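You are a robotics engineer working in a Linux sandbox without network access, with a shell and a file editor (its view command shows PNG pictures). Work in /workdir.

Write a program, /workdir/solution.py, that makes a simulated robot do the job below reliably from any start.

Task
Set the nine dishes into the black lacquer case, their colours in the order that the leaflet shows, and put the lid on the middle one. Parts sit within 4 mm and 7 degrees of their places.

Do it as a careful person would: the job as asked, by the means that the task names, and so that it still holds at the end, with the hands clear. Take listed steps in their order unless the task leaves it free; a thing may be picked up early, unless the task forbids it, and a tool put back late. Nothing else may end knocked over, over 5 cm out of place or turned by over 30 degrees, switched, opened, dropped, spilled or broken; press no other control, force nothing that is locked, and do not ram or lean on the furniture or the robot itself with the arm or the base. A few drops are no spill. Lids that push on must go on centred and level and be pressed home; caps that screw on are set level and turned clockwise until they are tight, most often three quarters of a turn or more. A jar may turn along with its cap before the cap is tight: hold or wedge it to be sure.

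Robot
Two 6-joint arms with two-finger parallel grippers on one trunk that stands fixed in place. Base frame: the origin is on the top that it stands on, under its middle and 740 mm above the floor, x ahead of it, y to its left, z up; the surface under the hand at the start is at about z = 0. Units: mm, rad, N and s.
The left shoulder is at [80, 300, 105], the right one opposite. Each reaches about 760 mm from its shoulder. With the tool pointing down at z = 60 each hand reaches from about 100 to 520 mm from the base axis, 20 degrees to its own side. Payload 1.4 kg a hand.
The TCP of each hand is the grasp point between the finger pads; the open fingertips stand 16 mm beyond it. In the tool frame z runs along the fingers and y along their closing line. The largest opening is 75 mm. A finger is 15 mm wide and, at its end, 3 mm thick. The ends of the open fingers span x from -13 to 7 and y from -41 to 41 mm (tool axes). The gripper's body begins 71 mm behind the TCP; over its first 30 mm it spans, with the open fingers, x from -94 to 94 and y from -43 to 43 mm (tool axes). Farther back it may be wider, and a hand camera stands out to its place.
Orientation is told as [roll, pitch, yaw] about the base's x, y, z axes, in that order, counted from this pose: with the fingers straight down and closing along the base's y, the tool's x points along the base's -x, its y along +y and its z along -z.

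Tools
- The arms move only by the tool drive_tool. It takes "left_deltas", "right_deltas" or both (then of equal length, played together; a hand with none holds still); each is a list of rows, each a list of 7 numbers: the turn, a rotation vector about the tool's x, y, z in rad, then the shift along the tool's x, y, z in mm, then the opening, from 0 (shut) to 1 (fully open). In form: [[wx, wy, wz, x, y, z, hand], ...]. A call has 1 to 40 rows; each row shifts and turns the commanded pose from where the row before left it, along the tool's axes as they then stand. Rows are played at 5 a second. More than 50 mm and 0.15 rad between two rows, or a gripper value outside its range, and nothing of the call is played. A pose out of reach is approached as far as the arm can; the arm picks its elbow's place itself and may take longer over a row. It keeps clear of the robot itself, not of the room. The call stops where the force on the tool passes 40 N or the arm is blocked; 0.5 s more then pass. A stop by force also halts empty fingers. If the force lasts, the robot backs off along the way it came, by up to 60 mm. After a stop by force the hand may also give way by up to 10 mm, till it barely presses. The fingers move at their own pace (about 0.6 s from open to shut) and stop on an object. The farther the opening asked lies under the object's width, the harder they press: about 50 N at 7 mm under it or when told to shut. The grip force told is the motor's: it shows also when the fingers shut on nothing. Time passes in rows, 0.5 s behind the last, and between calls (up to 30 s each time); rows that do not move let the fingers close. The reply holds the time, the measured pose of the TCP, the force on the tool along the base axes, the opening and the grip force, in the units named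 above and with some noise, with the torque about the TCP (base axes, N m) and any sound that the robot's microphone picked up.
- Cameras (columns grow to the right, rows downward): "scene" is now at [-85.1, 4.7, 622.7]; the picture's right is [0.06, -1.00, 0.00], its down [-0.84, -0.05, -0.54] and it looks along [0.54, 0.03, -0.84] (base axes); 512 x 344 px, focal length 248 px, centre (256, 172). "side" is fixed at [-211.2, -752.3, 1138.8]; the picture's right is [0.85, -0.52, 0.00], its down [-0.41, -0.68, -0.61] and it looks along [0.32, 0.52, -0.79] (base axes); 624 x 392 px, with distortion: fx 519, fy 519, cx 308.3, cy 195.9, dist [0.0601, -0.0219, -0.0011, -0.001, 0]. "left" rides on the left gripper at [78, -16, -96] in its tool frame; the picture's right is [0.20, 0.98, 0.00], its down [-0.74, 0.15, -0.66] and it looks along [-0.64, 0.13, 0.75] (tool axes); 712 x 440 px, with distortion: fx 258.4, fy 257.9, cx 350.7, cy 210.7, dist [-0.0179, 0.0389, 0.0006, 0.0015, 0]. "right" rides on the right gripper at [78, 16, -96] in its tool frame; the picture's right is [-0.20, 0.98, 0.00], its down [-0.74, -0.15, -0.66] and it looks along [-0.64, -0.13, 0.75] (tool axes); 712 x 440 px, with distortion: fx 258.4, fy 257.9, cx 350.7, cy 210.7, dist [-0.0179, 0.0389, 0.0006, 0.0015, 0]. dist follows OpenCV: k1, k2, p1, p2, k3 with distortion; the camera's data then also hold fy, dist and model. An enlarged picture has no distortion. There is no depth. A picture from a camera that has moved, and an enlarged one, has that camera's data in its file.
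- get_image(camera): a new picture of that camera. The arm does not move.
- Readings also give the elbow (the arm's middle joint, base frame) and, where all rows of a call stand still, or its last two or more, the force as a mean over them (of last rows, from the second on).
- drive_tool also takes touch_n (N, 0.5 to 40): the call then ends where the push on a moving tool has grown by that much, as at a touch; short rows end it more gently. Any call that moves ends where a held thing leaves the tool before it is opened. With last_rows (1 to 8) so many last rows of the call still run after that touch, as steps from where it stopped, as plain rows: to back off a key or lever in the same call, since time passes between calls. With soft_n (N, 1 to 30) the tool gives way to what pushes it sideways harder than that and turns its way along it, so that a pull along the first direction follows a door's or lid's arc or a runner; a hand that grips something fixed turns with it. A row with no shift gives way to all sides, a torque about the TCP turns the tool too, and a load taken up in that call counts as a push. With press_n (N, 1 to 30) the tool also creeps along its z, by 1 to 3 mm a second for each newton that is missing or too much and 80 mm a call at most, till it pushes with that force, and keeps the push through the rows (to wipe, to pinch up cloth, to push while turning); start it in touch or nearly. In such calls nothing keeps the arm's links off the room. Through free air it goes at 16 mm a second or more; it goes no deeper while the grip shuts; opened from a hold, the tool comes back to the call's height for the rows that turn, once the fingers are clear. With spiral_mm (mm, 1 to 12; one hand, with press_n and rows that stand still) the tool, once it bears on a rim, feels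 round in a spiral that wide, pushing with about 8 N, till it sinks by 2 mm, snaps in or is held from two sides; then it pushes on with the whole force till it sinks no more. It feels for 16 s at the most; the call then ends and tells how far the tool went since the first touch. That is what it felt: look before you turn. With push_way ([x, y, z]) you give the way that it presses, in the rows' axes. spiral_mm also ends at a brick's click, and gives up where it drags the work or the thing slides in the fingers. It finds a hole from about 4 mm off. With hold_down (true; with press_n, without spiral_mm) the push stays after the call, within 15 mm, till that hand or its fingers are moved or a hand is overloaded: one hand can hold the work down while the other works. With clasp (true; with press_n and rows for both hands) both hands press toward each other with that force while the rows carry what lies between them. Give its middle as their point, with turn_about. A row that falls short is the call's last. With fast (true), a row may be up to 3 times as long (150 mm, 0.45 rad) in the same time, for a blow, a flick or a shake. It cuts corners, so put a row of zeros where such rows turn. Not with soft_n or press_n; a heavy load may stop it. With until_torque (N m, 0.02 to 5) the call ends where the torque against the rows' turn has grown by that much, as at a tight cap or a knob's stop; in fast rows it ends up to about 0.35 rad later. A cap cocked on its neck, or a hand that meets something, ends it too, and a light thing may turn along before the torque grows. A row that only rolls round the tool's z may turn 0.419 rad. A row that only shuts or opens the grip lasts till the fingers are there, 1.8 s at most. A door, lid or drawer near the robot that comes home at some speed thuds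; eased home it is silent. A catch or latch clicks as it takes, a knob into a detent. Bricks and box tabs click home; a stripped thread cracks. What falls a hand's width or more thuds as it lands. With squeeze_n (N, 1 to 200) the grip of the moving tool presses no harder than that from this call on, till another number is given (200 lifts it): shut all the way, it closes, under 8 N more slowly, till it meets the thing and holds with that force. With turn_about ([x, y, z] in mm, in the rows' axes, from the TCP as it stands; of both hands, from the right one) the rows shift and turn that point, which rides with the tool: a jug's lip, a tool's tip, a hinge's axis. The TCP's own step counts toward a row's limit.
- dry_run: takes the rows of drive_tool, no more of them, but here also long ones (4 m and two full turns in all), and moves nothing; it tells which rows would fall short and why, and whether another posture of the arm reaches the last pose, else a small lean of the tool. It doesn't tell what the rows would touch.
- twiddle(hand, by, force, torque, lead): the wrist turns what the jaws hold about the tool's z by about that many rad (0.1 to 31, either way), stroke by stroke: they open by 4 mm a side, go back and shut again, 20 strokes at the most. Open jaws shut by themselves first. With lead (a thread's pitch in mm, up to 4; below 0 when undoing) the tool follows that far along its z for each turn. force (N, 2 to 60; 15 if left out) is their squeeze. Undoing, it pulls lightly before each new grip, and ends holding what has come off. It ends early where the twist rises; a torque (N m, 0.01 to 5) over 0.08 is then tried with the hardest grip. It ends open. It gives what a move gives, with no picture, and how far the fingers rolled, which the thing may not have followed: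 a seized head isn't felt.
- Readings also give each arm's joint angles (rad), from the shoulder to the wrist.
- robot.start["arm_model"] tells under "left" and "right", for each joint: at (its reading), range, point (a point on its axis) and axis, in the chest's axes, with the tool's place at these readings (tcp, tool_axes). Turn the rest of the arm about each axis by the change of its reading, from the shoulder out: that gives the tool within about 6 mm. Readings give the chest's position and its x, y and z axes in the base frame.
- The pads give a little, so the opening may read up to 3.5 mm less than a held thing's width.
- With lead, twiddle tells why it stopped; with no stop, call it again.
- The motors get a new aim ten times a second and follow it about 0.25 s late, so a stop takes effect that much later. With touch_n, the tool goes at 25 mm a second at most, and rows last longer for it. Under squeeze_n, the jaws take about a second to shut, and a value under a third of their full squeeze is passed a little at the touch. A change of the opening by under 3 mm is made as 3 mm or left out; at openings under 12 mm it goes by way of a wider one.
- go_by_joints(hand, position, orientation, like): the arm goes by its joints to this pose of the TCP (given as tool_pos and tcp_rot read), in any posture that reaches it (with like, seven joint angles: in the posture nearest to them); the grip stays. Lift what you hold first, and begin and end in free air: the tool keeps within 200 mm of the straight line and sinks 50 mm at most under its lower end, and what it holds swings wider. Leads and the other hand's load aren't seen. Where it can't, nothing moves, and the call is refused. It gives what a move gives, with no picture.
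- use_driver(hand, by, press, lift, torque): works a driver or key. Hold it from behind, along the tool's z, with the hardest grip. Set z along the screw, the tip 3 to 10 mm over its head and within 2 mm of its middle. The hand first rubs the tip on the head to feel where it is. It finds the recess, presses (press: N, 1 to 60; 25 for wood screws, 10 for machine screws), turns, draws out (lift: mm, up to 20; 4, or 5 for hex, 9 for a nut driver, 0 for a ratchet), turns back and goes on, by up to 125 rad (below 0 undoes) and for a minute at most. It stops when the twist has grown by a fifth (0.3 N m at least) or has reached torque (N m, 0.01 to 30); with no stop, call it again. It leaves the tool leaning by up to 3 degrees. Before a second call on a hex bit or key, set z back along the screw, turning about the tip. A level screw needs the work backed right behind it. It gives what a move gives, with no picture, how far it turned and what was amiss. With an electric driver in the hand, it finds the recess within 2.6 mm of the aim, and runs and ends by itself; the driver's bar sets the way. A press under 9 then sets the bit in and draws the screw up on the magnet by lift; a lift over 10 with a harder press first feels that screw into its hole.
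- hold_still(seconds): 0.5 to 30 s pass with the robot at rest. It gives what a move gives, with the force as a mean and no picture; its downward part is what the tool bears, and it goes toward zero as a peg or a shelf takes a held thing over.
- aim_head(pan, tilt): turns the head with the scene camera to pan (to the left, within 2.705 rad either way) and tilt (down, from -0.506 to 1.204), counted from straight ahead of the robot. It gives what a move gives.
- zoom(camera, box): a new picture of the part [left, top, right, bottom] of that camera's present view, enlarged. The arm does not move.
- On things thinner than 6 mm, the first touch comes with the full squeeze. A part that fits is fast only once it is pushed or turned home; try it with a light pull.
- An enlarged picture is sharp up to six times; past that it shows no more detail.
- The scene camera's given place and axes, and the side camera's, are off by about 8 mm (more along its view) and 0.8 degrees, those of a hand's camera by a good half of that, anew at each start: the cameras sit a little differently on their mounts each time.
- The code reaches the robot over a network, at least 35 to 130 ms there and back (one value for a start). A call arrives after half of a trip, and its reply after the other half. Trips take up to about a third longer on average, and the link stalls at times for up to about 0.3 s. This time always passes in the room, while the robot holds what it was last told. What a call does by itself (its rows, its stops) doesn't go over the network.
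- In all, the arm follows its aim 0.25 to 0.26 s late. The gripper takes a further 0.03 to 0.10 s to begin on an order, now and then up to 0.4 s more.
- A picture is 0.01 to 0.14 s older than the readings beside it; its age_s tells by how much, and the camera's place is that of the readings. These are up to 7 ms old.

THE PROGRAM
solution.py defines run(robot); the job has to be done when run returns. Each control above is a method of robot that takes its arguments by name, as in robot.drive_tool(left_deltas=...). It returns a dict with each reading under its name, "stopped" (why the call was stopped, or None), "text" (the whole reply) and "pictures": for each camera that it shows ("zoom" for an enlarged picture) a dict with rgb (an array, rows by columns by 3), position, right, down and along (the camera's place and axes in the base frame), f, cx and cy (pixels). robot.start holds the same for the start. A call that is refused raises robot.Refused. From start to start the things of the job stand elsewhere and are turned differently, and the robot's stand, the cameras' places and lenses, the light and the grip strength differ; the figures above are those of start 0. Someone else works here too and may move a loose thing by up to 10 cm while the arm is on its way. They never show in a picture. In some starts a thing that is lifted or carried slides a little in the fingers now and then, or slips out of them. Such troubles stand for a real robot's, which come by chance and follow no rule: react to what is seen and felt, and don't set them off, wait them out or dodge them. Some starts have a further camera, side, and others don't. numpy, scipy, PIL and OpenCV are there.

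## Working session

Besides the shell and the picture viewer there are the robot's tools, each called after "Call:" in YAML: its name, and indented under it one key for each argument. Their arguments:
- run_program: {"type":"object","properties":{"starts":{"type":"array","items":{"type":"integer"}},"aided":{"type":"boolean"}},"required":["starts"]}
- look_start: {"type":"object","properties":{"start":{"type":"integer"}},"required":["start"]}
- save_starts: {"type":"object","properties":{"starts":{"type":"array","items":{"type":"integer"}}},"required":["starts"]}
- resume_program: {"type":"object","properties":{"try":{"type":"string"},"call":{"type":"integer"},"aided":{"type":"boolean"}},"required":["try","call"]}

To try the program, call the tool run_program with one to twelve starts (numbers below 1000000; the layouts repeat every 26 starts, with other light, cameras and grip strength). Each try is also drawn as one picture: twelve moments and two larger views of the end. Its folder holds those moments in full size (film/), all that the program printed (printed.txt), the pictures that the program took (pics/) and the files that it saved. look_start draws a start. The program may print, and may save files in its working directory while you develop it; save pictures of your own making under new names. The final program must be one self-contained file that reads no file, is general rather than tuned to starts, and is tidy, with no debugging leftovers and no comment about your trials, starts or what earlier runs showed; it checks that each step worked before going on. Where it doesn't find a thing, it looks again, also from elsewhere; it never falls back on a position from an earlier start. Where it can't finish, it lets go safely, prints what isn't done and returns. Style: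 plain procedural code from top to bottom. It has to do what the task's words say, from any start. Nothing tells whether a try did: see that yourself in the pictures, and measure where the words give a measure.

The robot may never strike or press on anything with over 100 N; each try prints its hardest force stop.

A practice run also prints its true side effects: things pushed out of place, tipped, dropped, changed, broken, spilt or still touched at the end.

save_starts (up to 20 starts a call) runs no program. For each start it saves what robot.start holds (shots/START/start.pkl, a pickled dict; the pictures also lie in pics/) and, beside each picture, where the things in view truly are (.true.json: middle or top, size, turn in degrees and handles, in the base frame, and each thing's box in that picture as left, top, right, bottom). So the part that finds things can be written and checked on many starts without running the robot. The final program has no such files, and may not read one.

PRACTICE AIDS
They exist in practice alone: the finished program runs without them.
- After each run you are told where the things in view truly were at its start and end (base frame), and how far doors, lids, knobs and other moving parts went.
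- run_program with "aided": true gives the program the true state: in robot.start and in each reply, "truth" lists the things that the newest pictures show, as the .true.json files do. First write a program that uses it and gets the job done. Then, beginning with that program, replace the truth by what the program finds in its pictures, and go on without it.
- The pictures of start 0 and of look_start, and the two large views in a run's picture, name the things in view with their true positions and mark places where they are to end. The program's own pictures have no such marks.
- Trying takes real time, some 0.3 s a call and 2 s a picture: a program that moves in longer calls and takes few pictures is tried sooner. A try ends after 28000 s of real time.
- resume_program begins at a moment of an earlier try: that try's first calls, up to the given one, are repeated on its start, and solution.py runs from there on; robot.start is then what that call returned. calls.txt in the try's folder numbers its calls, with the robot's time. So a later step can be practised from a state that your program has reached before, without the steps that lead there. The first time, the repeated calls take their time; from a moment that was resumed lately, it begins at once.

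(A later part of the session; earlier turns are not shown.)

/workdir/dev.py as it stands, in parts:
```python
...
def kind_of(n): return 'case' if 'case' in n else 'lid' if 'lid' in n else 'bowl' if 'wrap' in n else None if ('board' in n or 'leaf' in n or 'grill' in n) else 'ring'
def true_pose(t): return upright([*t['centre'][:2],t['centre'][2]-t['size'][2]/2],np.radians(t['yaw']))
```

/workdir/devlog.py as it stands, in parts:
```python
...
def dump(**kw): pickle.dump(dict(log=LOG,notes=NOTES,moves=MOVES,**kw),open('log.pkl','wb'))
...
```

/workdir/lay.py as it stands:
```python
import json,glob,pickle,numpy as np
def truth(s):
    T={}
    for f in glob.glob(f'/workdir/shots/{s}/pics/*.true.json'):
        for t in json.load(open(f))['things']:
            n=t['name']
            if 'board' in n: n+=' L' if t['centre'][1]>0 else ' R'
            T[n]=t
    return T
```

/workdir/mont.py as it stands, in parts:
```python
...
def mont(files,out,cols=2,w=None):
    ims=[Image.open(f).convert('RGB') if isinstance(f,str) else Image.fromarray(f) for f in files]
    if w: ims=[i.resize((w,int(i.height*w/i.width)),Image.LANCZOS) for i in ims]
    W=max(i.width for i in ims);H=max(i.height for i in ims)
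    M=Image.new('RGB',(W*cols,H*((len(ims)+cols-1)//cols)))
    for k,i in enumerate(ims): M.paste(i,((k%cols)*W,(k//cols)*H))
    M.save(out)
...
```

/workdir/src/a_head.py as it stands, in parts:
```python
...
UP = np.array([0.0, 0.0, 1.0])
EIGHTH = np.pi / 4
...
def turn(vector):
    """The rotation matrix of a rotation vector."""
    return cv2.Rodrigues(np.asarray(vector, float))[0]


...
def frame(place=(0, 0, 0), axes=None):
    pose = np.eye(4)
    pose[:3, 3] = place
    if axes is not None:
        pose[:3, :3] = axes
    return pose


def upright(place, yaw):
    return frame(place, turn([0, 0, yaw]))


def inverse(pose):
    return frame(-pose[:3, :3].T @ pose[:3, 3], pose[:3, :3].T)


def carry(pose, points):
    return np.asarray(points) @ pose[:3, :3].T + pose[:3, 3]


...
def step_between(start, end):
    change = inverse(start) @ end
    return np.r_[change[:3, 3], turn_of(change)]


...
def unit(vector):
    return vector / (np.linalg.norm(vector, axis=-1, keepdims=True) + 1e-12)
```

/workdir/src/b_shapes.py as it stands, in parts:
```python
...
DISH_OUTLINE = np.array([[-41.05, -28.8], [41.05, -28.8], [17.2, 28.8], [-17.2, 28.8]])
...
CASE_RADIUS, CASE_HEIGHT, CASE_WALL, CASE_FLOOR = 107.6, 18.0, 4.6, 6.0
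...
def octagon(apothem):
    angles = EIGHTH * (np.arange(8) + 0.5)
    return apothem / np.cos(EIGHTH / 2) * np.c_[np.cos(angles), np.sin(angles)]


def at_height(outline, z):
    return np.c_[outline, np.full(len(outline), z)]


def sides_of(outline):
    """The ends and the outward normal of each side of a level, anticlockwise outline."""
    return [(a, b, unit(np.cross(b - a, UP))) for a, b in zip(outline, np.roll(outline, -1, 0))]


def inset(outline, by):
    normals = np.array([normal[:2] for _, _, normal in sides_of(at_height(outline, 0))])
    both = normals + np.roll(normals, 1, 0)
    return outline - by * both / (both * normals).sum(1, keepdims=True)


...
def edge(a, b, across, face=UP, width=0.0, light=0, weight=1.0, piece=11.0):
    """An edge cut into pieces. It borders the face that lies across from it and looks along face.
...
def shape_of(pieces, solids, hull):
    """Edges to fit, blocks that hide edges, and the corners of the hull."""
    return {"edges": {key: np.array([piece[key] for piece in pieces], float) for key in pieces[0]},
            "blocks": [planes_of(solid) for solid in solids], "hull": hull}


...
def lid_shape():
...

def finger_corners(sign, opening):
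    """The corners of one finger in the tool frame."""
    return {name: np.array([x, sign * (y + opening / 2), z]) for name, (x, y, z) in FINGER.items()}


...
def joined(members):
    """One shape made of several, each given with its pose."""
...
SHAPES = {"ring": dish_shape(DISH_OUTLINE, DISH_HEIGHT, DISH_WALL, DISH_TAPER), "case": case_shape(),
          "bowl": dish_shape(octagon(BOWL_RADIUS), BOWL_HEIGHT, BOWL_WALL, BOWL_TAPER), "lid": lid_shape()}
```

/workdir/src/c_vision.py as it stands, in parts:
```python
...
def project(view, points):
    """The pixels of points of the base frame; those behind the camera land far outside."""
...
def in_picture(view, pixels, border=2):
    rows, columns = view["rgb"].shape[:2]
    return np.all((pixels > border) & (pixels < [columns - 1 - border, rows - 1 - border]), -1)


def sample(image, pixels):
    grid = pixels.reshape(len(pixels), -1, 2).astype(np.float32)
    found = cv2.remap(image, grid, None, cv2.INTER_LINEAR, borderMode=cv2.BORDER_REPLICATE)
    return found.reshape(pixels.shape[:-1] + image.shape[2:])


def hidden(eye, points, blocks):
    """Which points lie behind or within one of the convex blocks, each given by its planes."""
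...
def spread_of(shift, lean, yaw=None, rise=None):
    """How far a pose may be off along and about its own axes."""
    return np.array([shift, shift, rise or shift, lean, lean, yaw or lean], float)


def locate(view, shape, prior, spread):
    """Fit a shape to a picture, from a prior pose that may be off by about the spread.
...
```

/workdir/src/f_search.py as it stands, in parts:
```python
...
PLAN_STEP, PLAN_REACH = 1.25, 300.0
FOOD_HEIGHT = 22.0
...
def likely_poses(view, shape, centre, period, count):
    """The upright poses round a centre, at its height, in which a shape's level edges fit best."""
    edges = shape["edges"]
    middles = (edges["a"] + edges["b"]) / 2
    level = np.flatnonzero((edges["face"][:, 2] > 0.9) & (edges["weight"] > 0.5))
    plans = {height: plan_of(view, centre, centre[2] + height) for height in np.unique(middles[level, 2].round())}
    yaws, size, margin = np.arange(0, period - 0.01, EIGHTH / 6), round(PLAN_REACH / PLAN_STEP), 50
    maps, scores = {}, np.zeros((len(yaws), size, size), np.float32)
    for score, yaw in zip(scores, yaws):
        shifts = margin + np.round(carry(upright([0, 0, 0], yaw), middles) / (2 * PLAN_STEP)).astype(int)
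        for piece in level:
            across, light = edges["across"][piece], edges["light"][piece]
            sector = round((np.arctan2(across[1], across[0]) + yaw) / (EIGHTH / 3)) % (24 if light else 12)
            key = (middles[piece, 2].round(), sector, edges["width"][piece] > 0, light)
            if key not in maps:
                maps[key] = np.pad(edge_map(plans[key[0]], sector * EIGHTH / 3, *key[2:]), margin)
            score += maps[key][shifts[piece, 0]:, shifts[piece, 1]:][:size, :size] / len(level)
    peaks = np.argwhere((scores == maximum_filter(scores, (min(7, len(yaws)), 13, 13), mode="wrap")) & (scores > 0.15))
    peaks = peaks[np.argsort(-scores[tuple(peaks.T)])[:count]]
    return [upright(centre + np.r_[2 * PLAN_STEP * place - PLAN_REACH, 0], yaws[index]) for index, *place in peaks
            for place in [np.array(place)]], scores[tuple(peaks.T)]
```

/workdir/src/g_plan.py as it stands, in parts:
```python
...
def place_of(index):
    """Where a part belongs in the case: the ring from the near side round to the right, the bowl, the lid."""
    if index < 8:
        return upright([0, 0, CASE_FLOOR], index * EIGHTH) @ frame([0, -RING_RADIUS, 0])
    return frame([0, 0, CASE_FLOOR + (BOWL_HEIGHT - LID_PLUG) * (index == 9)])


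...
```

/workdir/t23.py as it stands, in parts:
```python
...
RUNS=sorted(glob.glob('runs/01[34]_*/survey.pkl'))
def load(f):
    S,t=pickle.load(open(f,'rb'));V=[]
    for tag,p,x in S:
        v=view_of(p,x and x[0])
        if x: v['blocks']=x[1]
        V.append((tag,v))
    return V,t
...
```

View /workdir/m1.png

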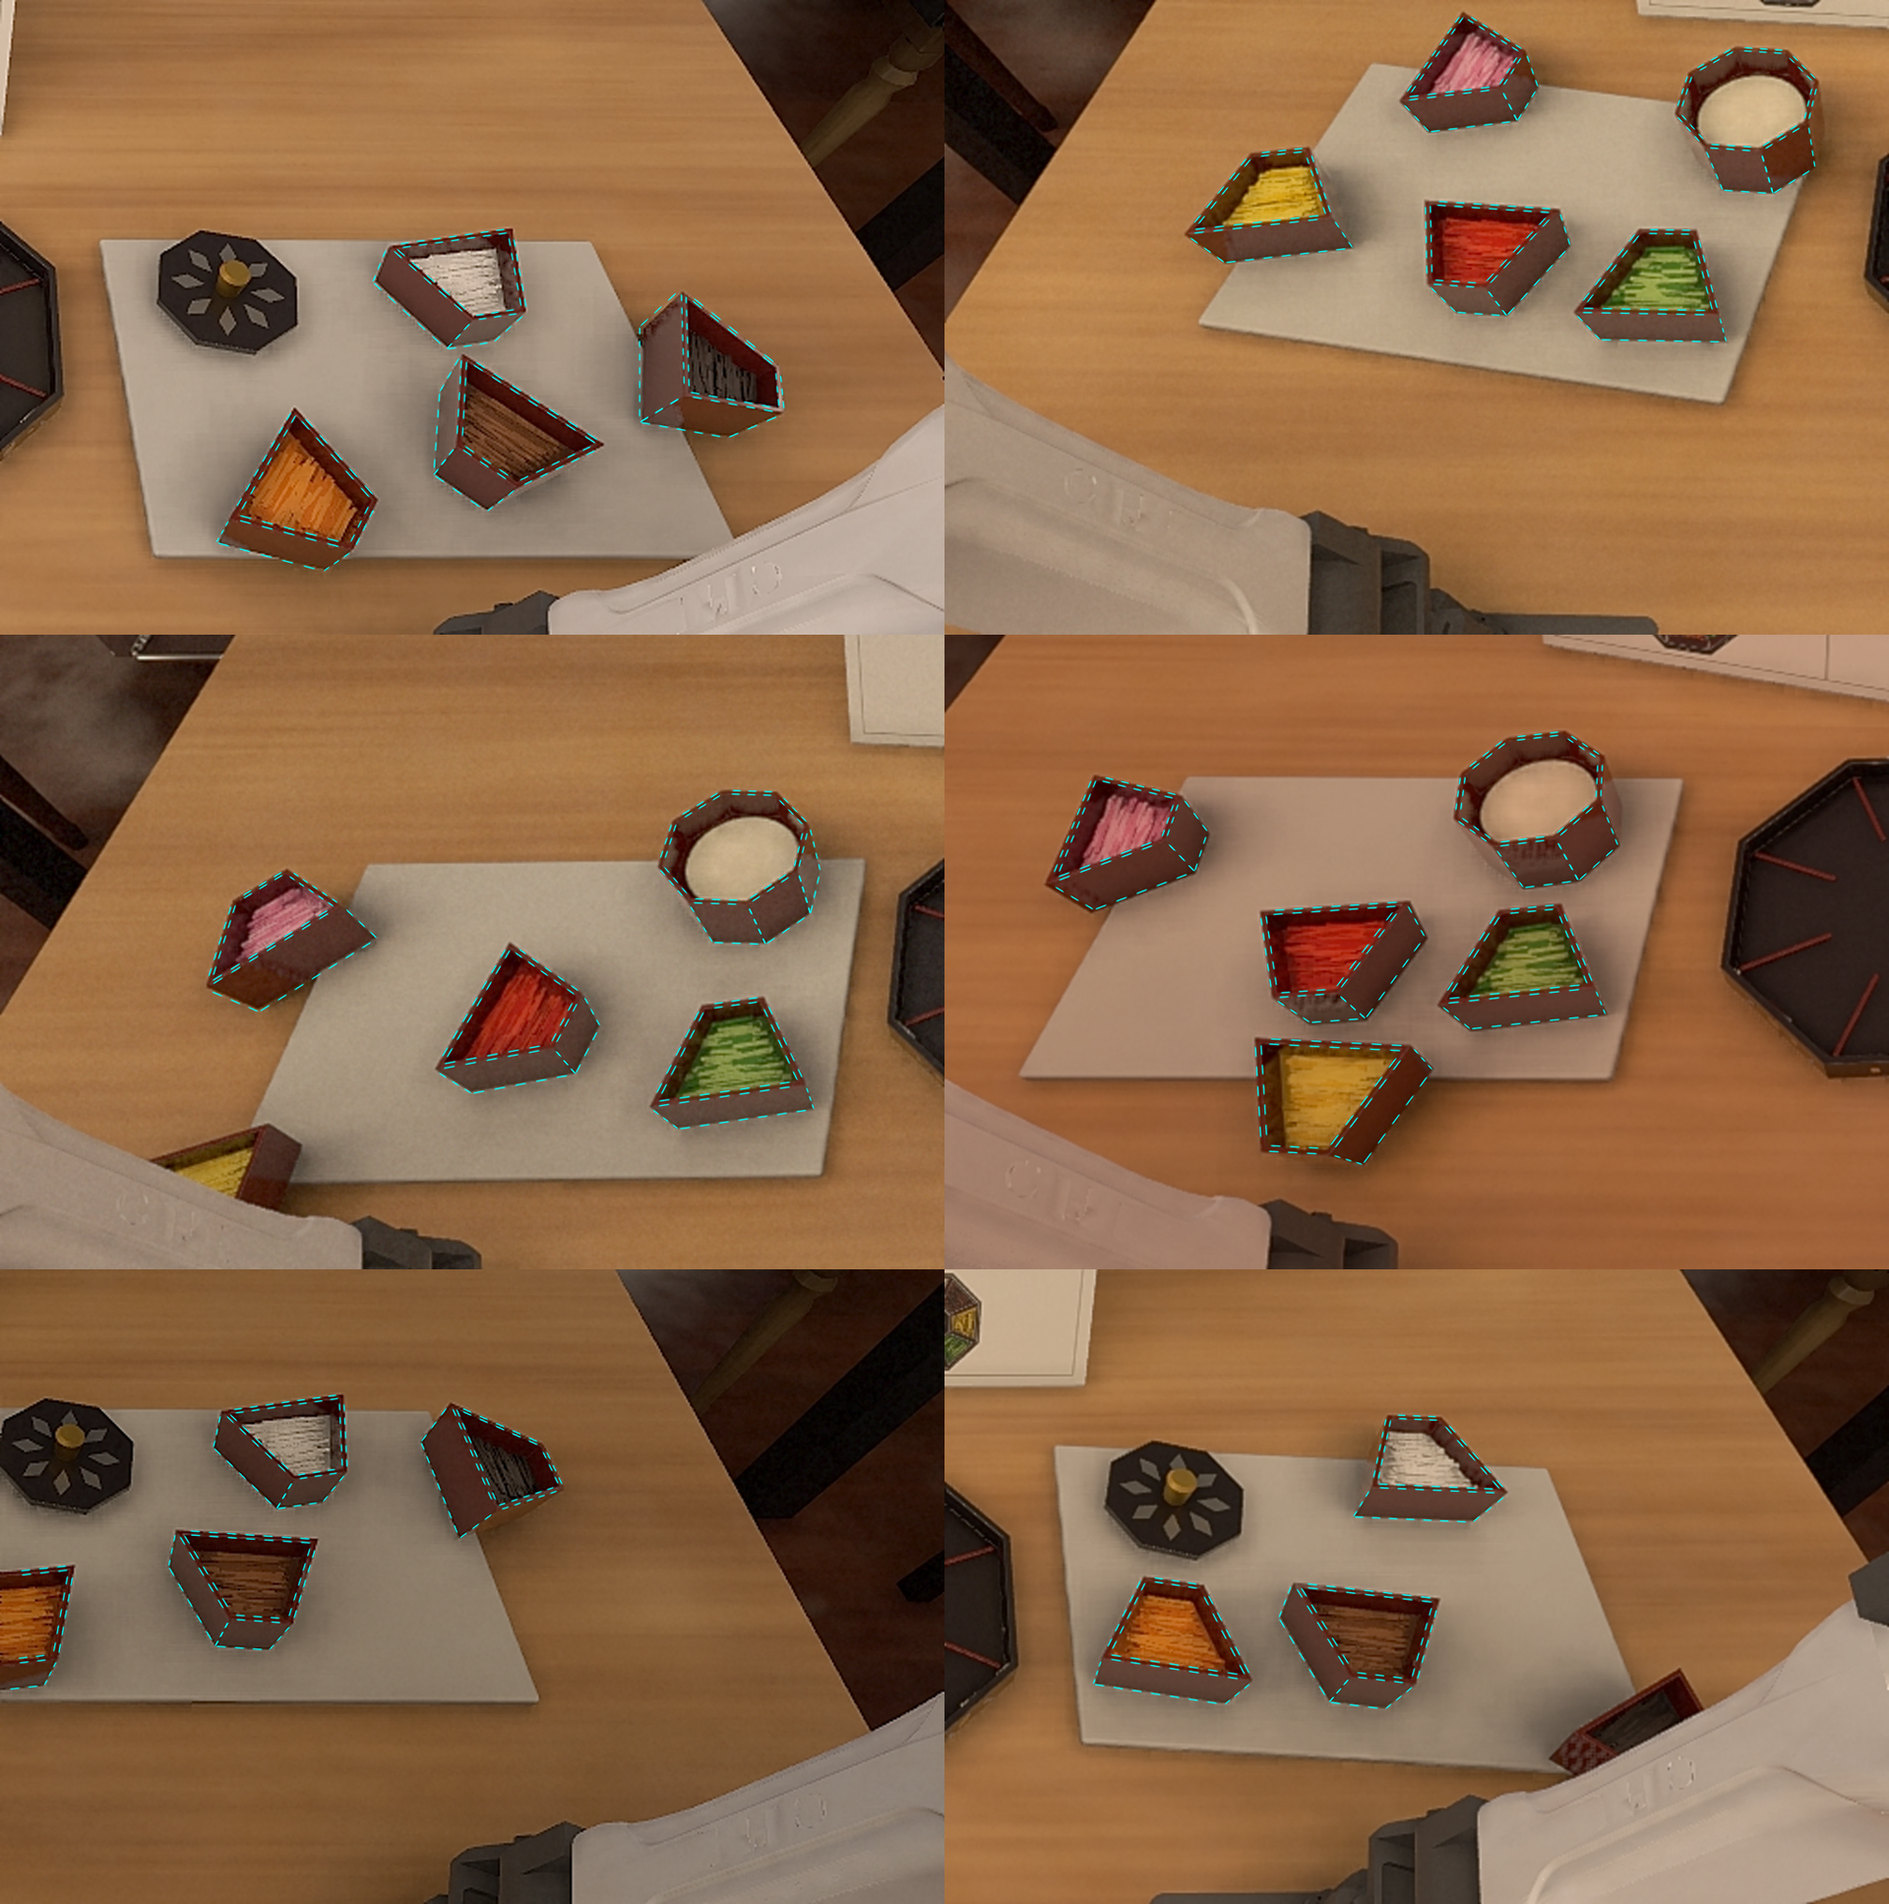

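```bash
cd /workdir && cat > t25.py <<'E'
from t23 import *
from scipy.optimize import least_squares
np.set_printoptions(precision=1,suppress=True,linewidth=200);ims=[];FIX={}
for f in RUNS:
    V,t=load(f);A=[];B=[];W=[];eye=V[0][1]['pose'][:3,3]
    for tag,v in V:
        if tag not in('tile380','tile-380','tile0'): continue
        c=np.array([285,int(tag[4:]),7.])
        for k,per,cnt in (('ring',2*np.pi,5),('bowl',EIGHTH,1),('case',EIGHTH,1)):
            if (k=='case')!=(tag=='tile0'): continue
            P,sc=likely_poses(v,SHAPES[k],c*[1,1,k!='case'],per,cnt)
            for p,s in zip(P,sc):
                e,q,_=locate(v,SHAPES[k],p,spread_of(8,.1,.08,12) if k!='case' else spread_of(8,.02,.05,12))
                if q<.88: continue
                n=min((n for n in t if kind_of(n)),key=lambda n:np.linalg.norm(true_pose(t[n])[:2,3]-e[:2,3]))
                if t[n]['tilt']<2: A.append(carry(e,[0,0,30 if k!='case' else 14]));B.append(carry(true_pose(t[n]),[0,0,30 if k!='case' else 14]));W.append(1 if k=='case' else 4)
    A=np.array(A);B=np.array(B);ray=unit(A-eye)
    def M(x): return frame(eye)@frame(x[:3],turn(x[3:]/1000))@frame(-eye)
    def res(x):
        d=carry(M(x),A)-B;al=(d*ray).sum(1);return np.r_[(d-al[:,None]*ray).ravel()/.5,al/W,x/[8,8,8,14,14,14]]
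    r=least_squares(res,np.zeros(6));FIX[f]=M(r.x);d=carry(M(r.x),A)-B;print(f[14:16],r.x,'along',(d*ray).sum(1),np.abs(r.fun[:3*len(A)]).max()*.5)
    for tag,v in V:
        if tag in('wide','wide2'):
            v['pose']=FIX[f]@v['pose'];X,Y=np.meshgrid(np.arange(160,-60,-1.),np.arange(440,-440,-1.),indexing='ij')
            ims.append(np.uint8(sample(v['rgb'],project(v,np.stack([X,Y,0*X+3],-1)))))
pickle.dump(FIX,open('FIX.pkl','wb'))
mont(ims[2:12]+[np.uint8(np.mean(ims[2::2],0)),np.uint8(np.mean(ims[3::2],0))],'m1.png',2)
E
python t25.py
```

```text
32 [ 4.7  6.5 -0.1 -1.3  0.6 -6.3] along [6.9 6.4 5.9 7.4 5.7 2.  6.  6.2 6.8] 0.4586516721770306
27 [ -0.2  -5.8   5.6  -9.4 -12.2  -0.9] along [4.8 3.3 4.8 1.5 3.2 1.7 3.4 2.6 4. ] 0.4417641869050102
31 [-11.4   3.3  -0.9 -16.5  13.1  11.8] along [ 9.6 14.3  8.   8.5  2.2  8.6  8.3  7.6  7.4] 0.9706481673028016
34 [ -1.2  -3.4   6.2   2.2  -0.6 -12.1] along [8.1 6.2 5.2 2.2 8.1 5.6 6.6 7.2] 0.6636454589582632
42 [ 11.2   0.1 -17.4  -9.6   4.7   7.1] along [ 9.8 10.8 17.  10.2  2.  11.9  9.3  8.1 17.5] 0.9226419294167147
44 [ 0.7 -4.3 -4.1 -5.5 12.4  1. ] along [6.  6.8 5.3 1.6 6.1 6.5] 0.6294137315042074
47 [ -1.3 -10.7  -7.9  11.2   5.4  -4.5] along [7.3 6.4 7.  5.4 5.1 2.1 7.3 8. ] 0.6359613623187199
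61 [  8.3   2.2 -19.   -6.9  -1.6   8.3] along [10.2  9.7 12.3 14.7  7.4  3.4  9.7  9.1  9.7  8.8] 0.8583227565297493
67 [-14.1  -9.7  14.5   7.5  12.2  -5.8] along [6.4 3.2 5.4 5.7 4.6 2.1 6.5 7.  2. ] 0.5093455976032342
```

View /workdir/m1.png

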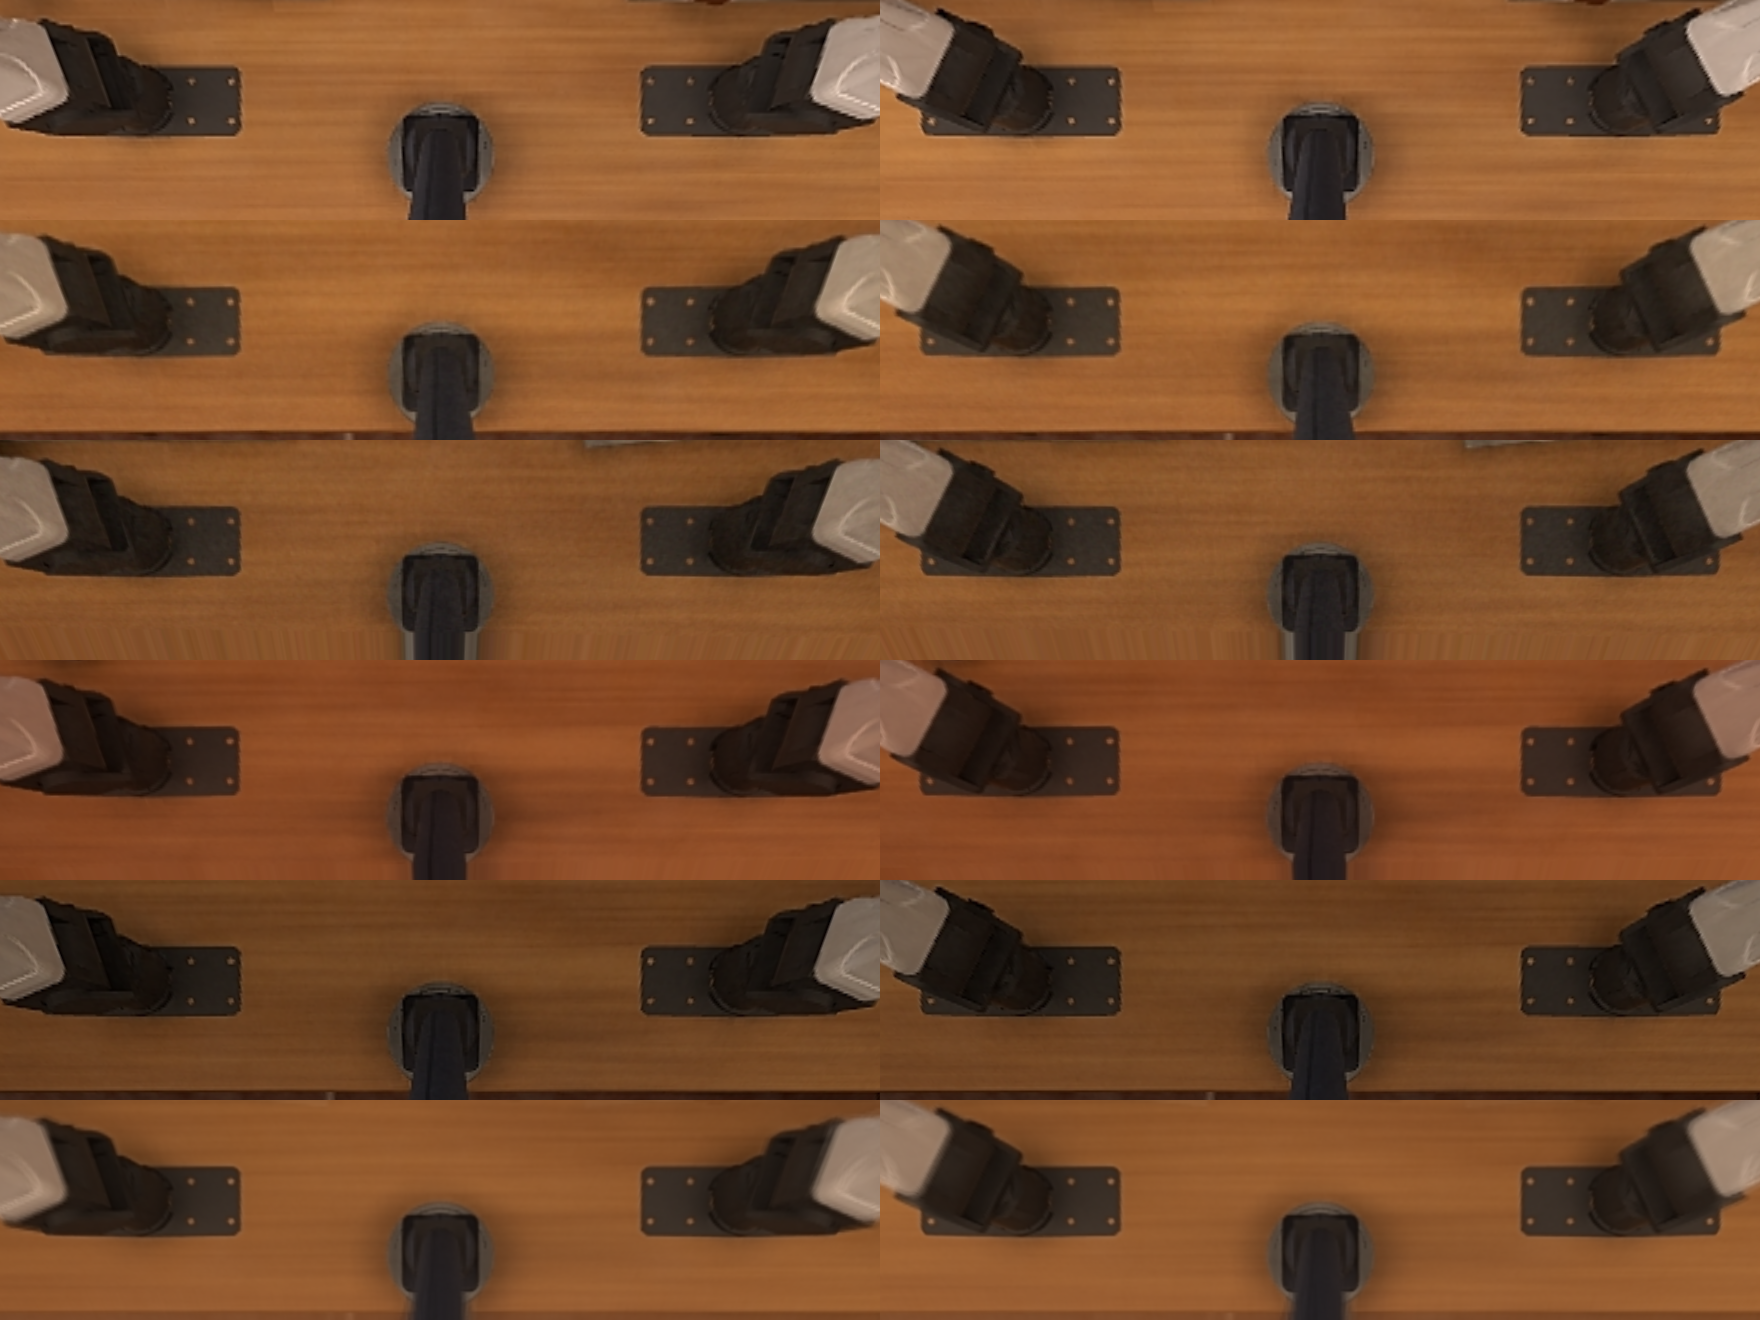

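```bash
cd /workdir && cat t12.py | head -30; cat > t26.py <<'E'
from t23 import *
from scipy.optimize import least_squares
FIX=pickle.load(open('FIX.pkl','rb'));np.set_printoptions(precision=1,suppress=True,linewidth=200);ims=[]
for f in RUNS:
    V,t=load(f);v=dict(V)['leaflet'];v['pose']=FIX[f]@v['pose']
    lo=v['rgb'][...,2];m=(lo>.62*np.percentile(lo,70)).astype(np.uint8);m=cv2.morphologyEx(m,cv2.MORPH_OPEN,np.ones((3,3)))
    c=max(cv2.findContours(m,cv2.RETR_EXTERNAL,cv2.CHAIN_APPROX_NONE)[0],key=cv2.contourArea);q=cv2.approxPolyDP(cv2.convexHull(c),12,True)[:,0].astype(float)
    if len(q)!=4: print(len(q));continue
    q=np.array([q[np.argmax(q@d)] for d in ([-1,1],[1,1],[1,-1],[-1,-1])])
    L=t['nine dishes leaflet'];T=upright([*L['centre'][:2],0],np.radians(L['yaw']))
    def pts(x): return carry(T,[[-x[0],x[1],x[2]],[x[0],x[1],x[2]],[x[0],x[3],x[4]],[-x[0],x[3],x[4]]])
    r=least_squares(lambda x:(project(v,pts(x))-q).ravel(),[210,-96,0,30,265]);print(f[14:16],r.x,np.abs(r.fun).max())
    P=pts(r.x);U,W=np.meshgrid(np.linspace(0,1,840),np.linspace(1,0,594));ims.append(np.uint8(sample(v['rgb'],project(v,P[0]+U[...,None]*(P[1]-P[0])+W[...,None]*(P[3]-P[0])))))
mont(ims[:4],'m1.png',2)
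E
python t26.py
```

```text
from dev import *
from lay import truth
NAMES=['carrot dish','cucumber dish','egg yolk dish','beef dish','egg white dish','pepper dish','mushroom dish','radish dish','wheat wrap dish','inlaid lid']
class R: pass
for s in range(17,26):
    T=truth(s);r=R();r.start=pickle.load(open(f'shots/{s}/start.pkl','rb'))
    arms=[arm_of(r,x) for x in('left','right')]
    lf=true_pose(T['nine dishes leaflet'])
    tent=planes_of(carry(lf,np.array([[x,y,z] for x in(-210,210) for y,z in((-96,0),(96,0),(0,265))])))
    post=planes_of(np.r_[at_height(octagon(45)+[30,0],0),at_height(octagon(45)+[0,0],400)])
    for a,sg in zip(arms,(1,-1)):
        a['errors'][5]=-.06
        a['obstacles']=[tent,post,planes_of(prism(octagon(55)+[60,-300*sg],0,300))]
    world=dict(arms=arms);case=true_pose(T['lacquer case']);out=[]
    for i,n in enumerate(NAMES):
        if n not in T: continue
        k=kind_of(n);part=dict(kind=k,pose=true_pose(T[n]),failed=[])
        m=best_move(world,part,twins(k,part['pose']),twins(k,case@place_of(i)))
        if m is None:
            c=max(comfort(a,k,twins(k,part['pose'])).max() for a in arms);d=max(comfort(a,k,twins(k,case@place_of(i))).max() for a in arms)
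            out.append('R' if min(c,d)>0 else f'NONE{c:.1f},{d:.1f}');continue
        a=m['arm'];sg=1 if a['side']=='left' else -1
        park=pointing_down([60+330*np.cos(1.3),sg*(300+330*np.sin(1.3)),130],sg*1.3,.3)
        A=raised(m['start']@m['grip'],64);B=raised(m['goal']@m['grip'],66 if i<9 else 30);cl=[];lw=[]
        for p,q in((park,A),(A,B),(B,park)):
            w=way_across(a,p,q,np.linspace(0,1,21));cl.append(clearance(a,w).min());lw.append(leeway(a['chain'],readings_for(a,w)).min())
        out.append(f"{a['side'][0]}{m['index']//2}"+(f"(c{np.round(cl).tolist()})" if min(cl)<20 else '')+(f"(l{np.round(lw,2).tolist()})" if min(lw)<0.02 else ''))
    print(s,' '.join(out))
32 [209.  -97.    7.   53.9 265.3] 0.34285236028563304
27 [209.4 -95.6   5.7  52.4 266.1] 0.671852499301508
31 [209.3 -96.3   7.3  53.3 266.3] 1.2006049498080529
34 [ 206.9 -103.6   14.8   43.9  271. ] 0.5447359758610446
42 [209.1 -96.5   7.3  55.3 264.8] 0.6313299284254867
44 [210.1 -96.2   6.1  55.7 264.1] 1.1065658088951977
47 [210.7 -92.5   2.5  56.3 264.2] 0.9676232708783346
61 [211.7 -92.2   3.3  60.8 262.6] 0.48631010139229147
67 [238.9 -21.8 -82.5 149.2 213.1] 0.6366499198342694
```

View /workdir/m1.png

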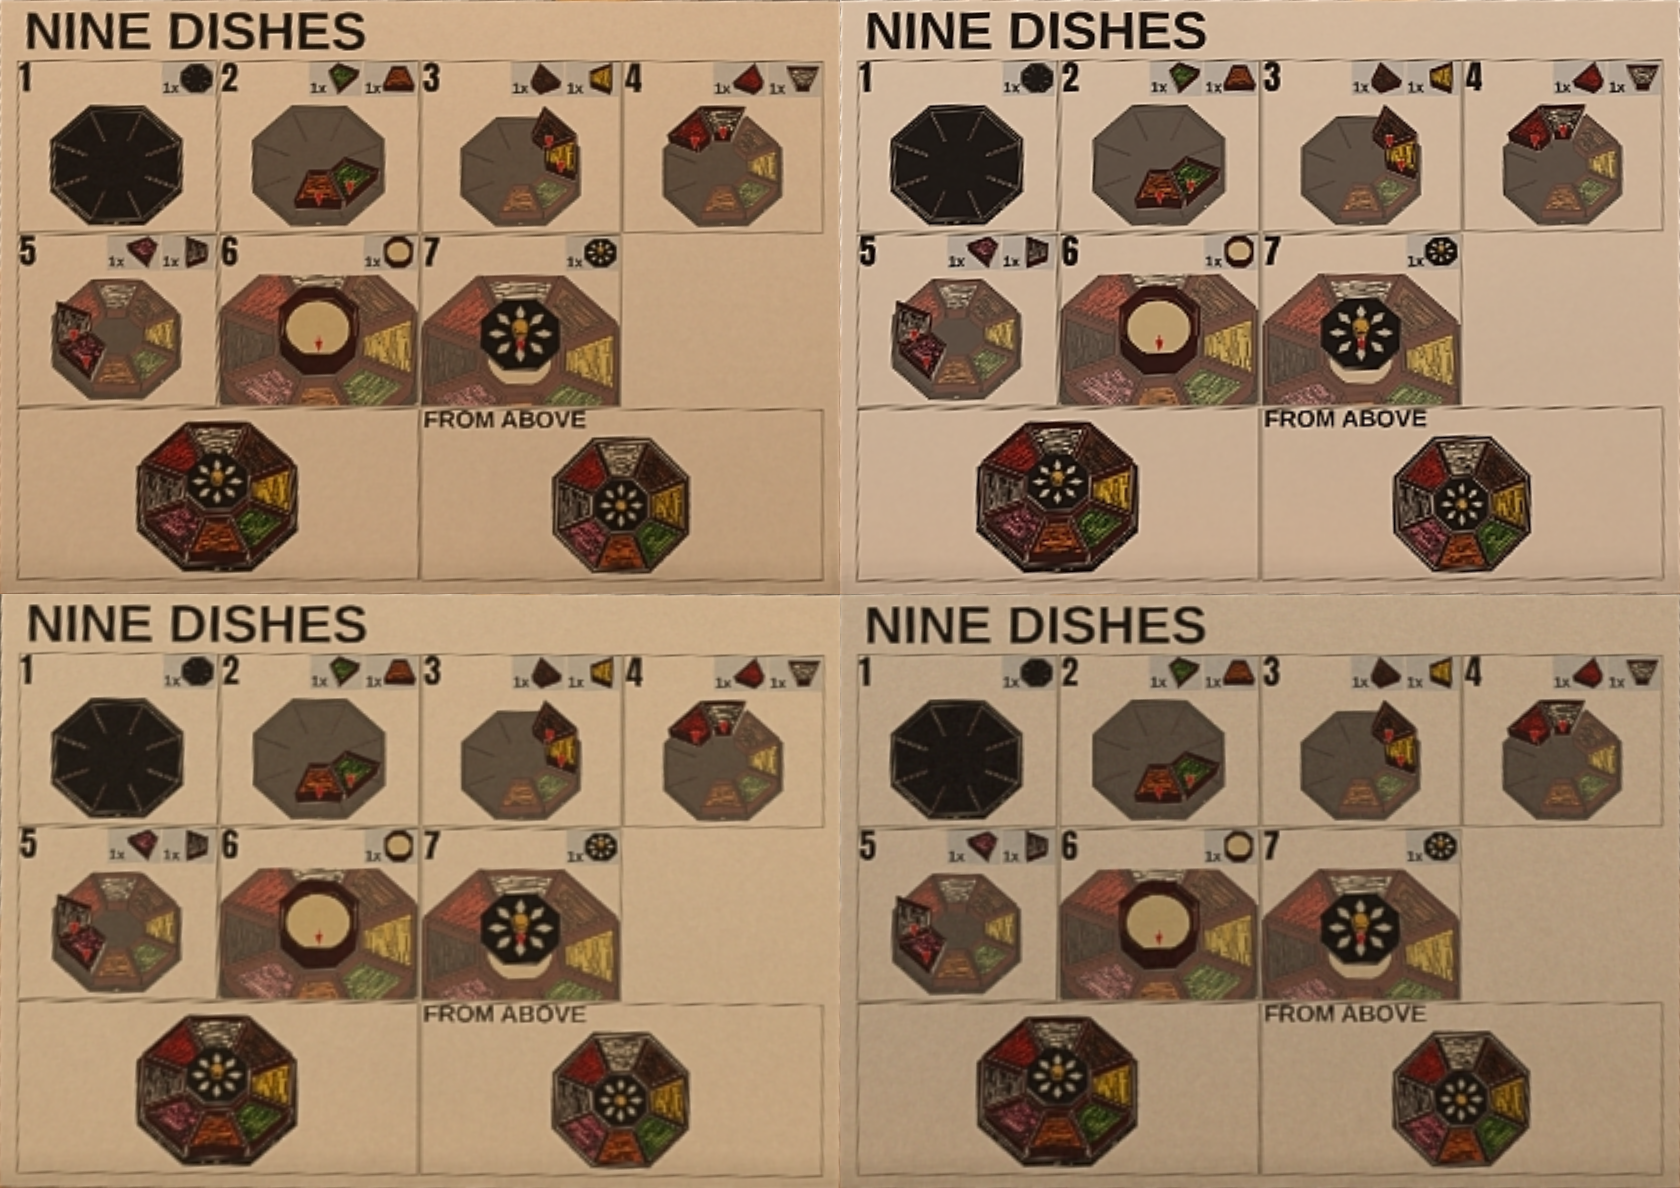

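```bash
cd /workdir && python - <<'E'
s=open('src/b_shapes.py').read()
s=s.replace('''INLAY = ''','''PAGE_SIZE, PAGE_SLOPE, LEAFLET_DEPTH = np.array([420.0, 297.0]), np.pi / 3, 193.0
PLATE_BACK, PLATE_FRONT, PLATE_SIDE = 25.0, 93.0, 200.0
INLAY = ''')
s=s.replace('''def finger_corners''','''def page_shape():
    """The leaflet's page, lying in its own x-y plane with its top towards y."""
    outline = at_height(PAGE_SIZE * [[-0.5, 0], [0.5, 0], [0.5, 1], [-0.5, 1]], 0)
    return shape_of([piece for a, b, out in sides_of(outline) for piece in edge(a, b, -out, light=1, piece=30.0)], [], outline)


def plates_shape():
    """The inner ends of the two dark plates that the arms stand on, in the base frame."""
    pieces, corners = [], []
    for sign in (-1, 1):
        back, front = (np.array([x, sign * PLATE_SIDE, 3]) for x in (PLATE_BACK, PLATE_FRONT))
        ahead, outward = np.array([1.0, 0, 0]), np.array([0.0, sign, 0])
        pieces += edge(back + 6 * ahead, front - 6 * ahead, outward, light=-1)
        pieces += edge(back + 6 * outward, back + 70 * outward, ahead, light=-1)
        pieces += edge(front + 6 * outward, front + 70 * outward, -ahead, light=-1)
        corners += [back, front]
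    return shape_of(pieces, [], np.array(corners))


def finger_corners''')
s=s.replace('''"lid": lid_shape()}''','''"lid": lid_shape(),
          "page": page_shape(), "plates": plates_shape()}''')
open('src/b_shapes.py','w').write(s)
s=open('src/f_search.py').read()
s=s[:s.index("    return [upright(centre")]+'''    return [upright(centre + np.r_[2 * PLAN_STEP * peak[1:] - PLAN_REACH, 0], yaws[peak[0]]) for peak in peaks]


def slid_to(view, pose, height):
    """The pose, slid along the line of sight to a height; a far thing's size tells its distance poorly."""
    ray = pose[:3, 3] - view["pose"][:3, 3]
    return frame(ray * (height - pose[2, 3]) / ray[2]) @ pose


def tint_of(rgb):
    """A colour as redness, yellowness and lightness."""
    r, g, b = np.log(np.asarray(rgb) + 12)
    return np.array([r - g, 0.7 * (g - b), (0.4 * r + 0.5 * g + 0.1 * b) / 2])


def food_tint(view, kind, pose):
    """The colour of what shows inside a dish, or of the lid's top."""
    inside = {"ring": inset(DISH_OUTLINE, 7), "bowl": octagon(28), "lid": octagon(38)}[kind]
    grid = np.stack(np.meshgrid(*[np.arange(-40, 41, 2.0)] * 2, [0]), -1).reshape(-1, 3)
    rim = SHAPES[kind]["hull"][:, 2].max()
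    food = grid + UP * min(rim, FOOD_HEIGHT)
    eye = carry(inverse(pose), view["pose"][:3, 3])
    opening = food + (eye - food) * (rim - food[0, 2]) / (eye[2] - food[0, 2])
    shows = ~hidden(view["pose"][:3, 3], carry(pose, food), view["blocks"]) & in_picture(view, project(view, carry(pose, food)))
    for a, _, out in sides_of(at_height(inside, 0)):
        shows &= ((food - a) @ out < 0) & ((opening - a) @ out < 2)
    if shows.sum() < 12:
        return None
    return tint_of(np.median(sample(view["rgb"], project(view, carry(pose, food[shows])))[:, None].reshape(-1, 3), 0))


def page_at(x, y, yaw):
    return upright([x, y, 6], yaw - np.pi / 2) @ frame(axes=turn([PAGE_SLOPE, 0, 0]))


def find_page(view):
    """The pose of the leaflet's page, a pale rectangle that leans back; None if it does not show."""
    edges = SHAPES["page"]["edges"]
    points = (edges["a"] + edges["b"])[:, None] / 2 + edges["across"][:, None] * [[9], [-9]]
    places = np.stack(np.meshgrid(np.arange(300, 700, 10.0), np.arange(-400, 401, 10.0), [0]), -1).reshape(-1, 1, 1, 3)
    guesses = []
    for yaw in np.arange(-0.5, 0.51, 0.05):
        pale = sample(view["tone"][..., 2], project(view, carry(page_at(0, 0, yaw), points) + places))
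        contrast = np.clip(pale[..., 0] - pale[..., 1], -20, 30).mean(1)
        guesses.append((contrast.max(), *places[contrast.argmax(), 0, 0, :2], yaw))
    pose, quality, _ = locate(view, SHAPES["page"], page_at(*max(guesses)[1:]), spread_of(7, 0.02))
    return pose if quality > 0.7 else None


def figure_on(view, page):
    """The middle and the half width of the last large figure on the page, which shows the case from above."""
    across, along = np.meshgrid(np.arange(-200, 200.0), np.arange(4, 92.0))
    pale = sample(view["tone"][..., 2], project(view, carry(page, np.stack([across, along, 0 * across], -1))))
    ink = cv2.morphologyEx(np.uint8(pale < 0.85 * np.percentile(pale, 70)), cv2.MORPH_CLOSE, np.ones((3, 3)))
    outlines = cv2.findContours(ink, cv2.RETR_LIST, cv2.CHAIN_APPROX_SIMPLE)[0]
    solid = np.zeros_like(ink)
    for outline in outlines:
        if cv2.contourArea(outline) < 500:
            cv2.fillPoly(solid, [outline], 1)
    solid = cv2.morphologyEx(solid | ink, cv2.MORPH_OPEN, cv2.getStructuringElement(cv2.MORPH_ELLIPSE, (21, 21)))
    _, _, stats, middles = cv2.connectedComponentsWithStats(solid)
    figures = [(x - 200, y + 4, np.sqrt(area / 3.31)) for (x, y), area in zip(middles[1:], stats[1:, 4]) if 2000 < area < 8000]
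    return max(figures, default=None)


def figure_tints(view, page, figure):
    """The colours of the figure's eight fields, from the near one round to the right."""
    patch = np.stack(np.meshgrid(np.linspace(-16, 16, 13), np.linspace(-14, 14, 11), [0]), -1).reshape(-1, 3)
    fields = np.array([carry(place_of(index), patch) * [1, 1, 0] for index in range(8)]) * figure[2] / CASE_RADIUS
    colours = sample(view["rgb"], project(view, carry(page, fields + [*figure[:2], 0])))
    return np.array([tint_of(colour) for colour in colours.mean(1)])
'''
open('src/f_search.py','w').write(s)
E
cat > t27.py <<'E'
from t23 import *
NAMES=['carrot dish','cucumber dish','egg yolk dish','beef dish','egg white dish','pepper dish','mushroom dish','radish dish','wheat wrap dish','inlaid lid']
FIX=pickle.load(open('FIX.pkl','rb'));np.set_printoptions(precision=2,suppress=True,linewidth=200);L=[];DD={};HH={}
for f in RUNS:
    V,t=load(f);W=dict(V);w=W['wide'];cam=w['pose']
    pose,q,_=locate(w,joined([(SHAPES['plates'],inverse(cam))]),cam,spread_of(8,.014,rise=12));fix=cam@inverse(pose)
    v=W['tile0']|{'pose':fix@cam};c=likely_poses(v,SHAPES['case'],np.array([285,0,0.]),EIGHTH,1)[0];c,qc,_=locate(v,SHAPES['case'],c,spread_of(6,.02,.05,8))
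    fix=frame([60,0,0])@frame(axes=turn([0,(c[2,3]+1.7)/(c[0,3]-60),0]))@frame([-60,0,0])@fix
    E=fix@inverse(FIX[f]);pts=np.array([[300,0,0],[300,450,0],[300,-450,0.]]);print(f[14:16],'%.2f'%q,(carry(E,pts)-pts).round(0).tolist(),end=' ')
    for tag,v in V:
        if tag!='hand': v['pose']=fix@v['pose']
    t0=time.time();page=find_page(w);T=t['nine dishes leaflet'];d=step_between(upright([*T['centre'][:2],0],np.radians(T['yaw']))@frame([0,-96,6],turn([PAGE_SLOPE,0,0])),page)
    page,qp,_=locate(W['leaflet'],SHAPES['page'],page,spread_of(3,.01))
    fig=figure_on(W['leaflet'],page);print('%.1fs'%(time.time()-t0),d[:3].round(),'%.2f'%qp,np.round(fig,1),np.round(figure_on(w,page),1))
    paper=tint_of(np.percentile(sample(W['leaflet']['rgb'],project(w:=W['leaflet'],carry(page,np.array([[[x,y,0.] for x in range(-180,181,20) for y in (20,50,70)]]))))[0],70,axis=0))
    L.append(figure_tints(W['oct'],page,fig)-paper)
    for n in NAMES:
        T=true_pose(t[n]);k=kind_of(n)
        for tag,v in V:
            if tag in('tile380','tile-380') and in_picture(v,project(v,T[:3,3]),15):
                e,q,_=locate(v,SHAPES[k],T,spread_of(4,.1,.08,5))
                if q>.85: DD.setdefault(n,[]).append(food_tint(v,k,e)-paper)
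L=np.array(L)
for i,n in enumerate(NAMES): print(n[:9].ljust(9),np.mean(DD[n],0),np.std(DD[n],0),len(DD[n]),*((L[:,i].mean(0),L[:,i].std(0)) if i<8 else ()))
M=np.array([np.mean(DD[n],0) for n in NAMES[:8]]);print(np.linalg.norm(L.mean(0)[:,None]-M,axis=2))
E
python t27.py
```

```text
32 0.94 [[0.0, 0.0, -0.0], [-1.0, 0.0, 3.0], [1.0, 0.0, -3.0]] 0.9s [ 0.  5. 10.] 0.96 [101.6  44.4  34. ] [101.7  44.5  34.5]
27 0.94 [[0.0, 0.0, -0.0], [0.0, 0.0, -1.0], [0.0, 0.0, 0.0]] 0.8s [0. 3. 9.] 0.96 [101.7  44.3  34.1] [102.1  44.6  34.7]
31 0.94 [[1.0, 0.0, -0.0], [-0.0, 0.0, 3.0], [2.0, 0.0, -4.0]] 0.8s [-1.  6. 12.] 0.95 [101.6  44.4  34. ] [102.   43.8  34.1]
34 0.94 [[0.0, 0.0, 0.0], [0.0, 0.0, -1.0], [0.0, 0.0, 2.0]] 0.8s [-0.  5. 12.] 0.96 [99.5 44.1 33.8] [99.4 44.3 33.9]
42 0.94 [[1.0, 0.0, -1.0], [-0.0, 0.0, 0.0], [2.0, 0.0, -2.0]] 0.8s [ 2.  5. 13.] 0.96 [101.2  44.8  34.1] [101.2  44.7  34.1]
44 0.94 [[0.0, 0.0, -0.0], [1.0, 0.0, -1.0], [-0.0, 0.0, 1.0]] 0.8s [-1.  3.  8.] 0.96 [101.8  44.2  34.2] [101.5  43.9  34.5]
47 0.94 [[0.0, 1.0, 1.0], [1.0, 1.0, -5.0], [-1.0, 1.0, 6.0]] 0.8s [0. 4. 8.] 0.96 [101.7  44.   34.2] [101.6  43.9  34.3]
61 0.94 [[0.0, 0.0, 0.0], [-0.0, 0.0, 2.0], [1.0, 0.0, -2.0]] 0.8s [-0.  4. 11.] 0.96 [101.6  44.3  34. ] [101.9  43.7  34.4]
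67 0.94 [[0.0, 0.0, 0.0], [1.0, 0.0, -5.0], [-0.0, 0.0, 5.0]] 0.8s [-0.  5. 11.] 0.96 [99.2 44.1 33.8] [98.9 44.4 34.1]
carrot di [ 0.61  0.62 -0.29] [0.02 0.11 0.03] 7 [ 0.54  0.29 -0.46] [0.02 0.04 0.02]
cucumber  [-0.29  0.46 -0.31] [0.01 0.01 0.02] 9 [-0.24  0.35 -0.49] [0.01 0.03 0.02]
egg yolk  [ 0.15  0.78 -0.16] [0.01 0.05 0.04] 8 [ 0.17  0.56 -0.31] [0.01 0.05 0.01]
beef dish [ 0.44  0.24 -0.54] [0.01 0.02 0.04] 9 [ 0.23  0.04 -0.67] [0.01 0.01 0.01]
egg white [-0.01 -0.01 -0.04] [0.   0.   0.01] 9 [ 0.02  0.03 -0.24] [0.   0.01 0.02]
pepper di [ 1.35  0.11 -0.55] [0.02 0.03 0.02] 9 [ 0.9   0.01 -0.57] [0.04 0.01 0.02]
mushroom  [ 0.09 -0.01 -0.75] [0.03 0.01 0.1 ] 8 [ 0.03 -0.   -0.46] [0.   0.   0.02]
radish di [ 0.51 -0.19 -0.17] [0.01 0.01 0.01] 9 [ 0.44 -0.12 -0.43] [0.01 0.   0.02]
wheat wra [ 0.02  0.06 -0.  ] [0.   0.   0.01] 9
inlaid li [ 0.05 -0.06 -0.87] [0.02 0.01 0.04] 9
[[0.38 0.87 0.7  0.14 0.75 0.83 0.62 0.56]
 [0.91 0.21 0.67 0.69 0.63 1.6  0.56 0.97]
 [0.45 0.47 0.26 0.49 0.66 1.28 0.73 0.83]
 [0.79 0.76 0.9  0.31 0.68 1.12 0.17 0.61]
 [0.84 0.53 0.77 0.56 0.21 1.36 0.51 0.54]
 [0.73 1.3  1.15 0.51 1.05 0.46 0.83 0.6 ]
 [0.87 0.58 0.85 0.48 0.43 1.32 0.29 0.59]
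 [0.77 0.94 0.98 0.37 0.61 0.94 0.48 0.28]]
```

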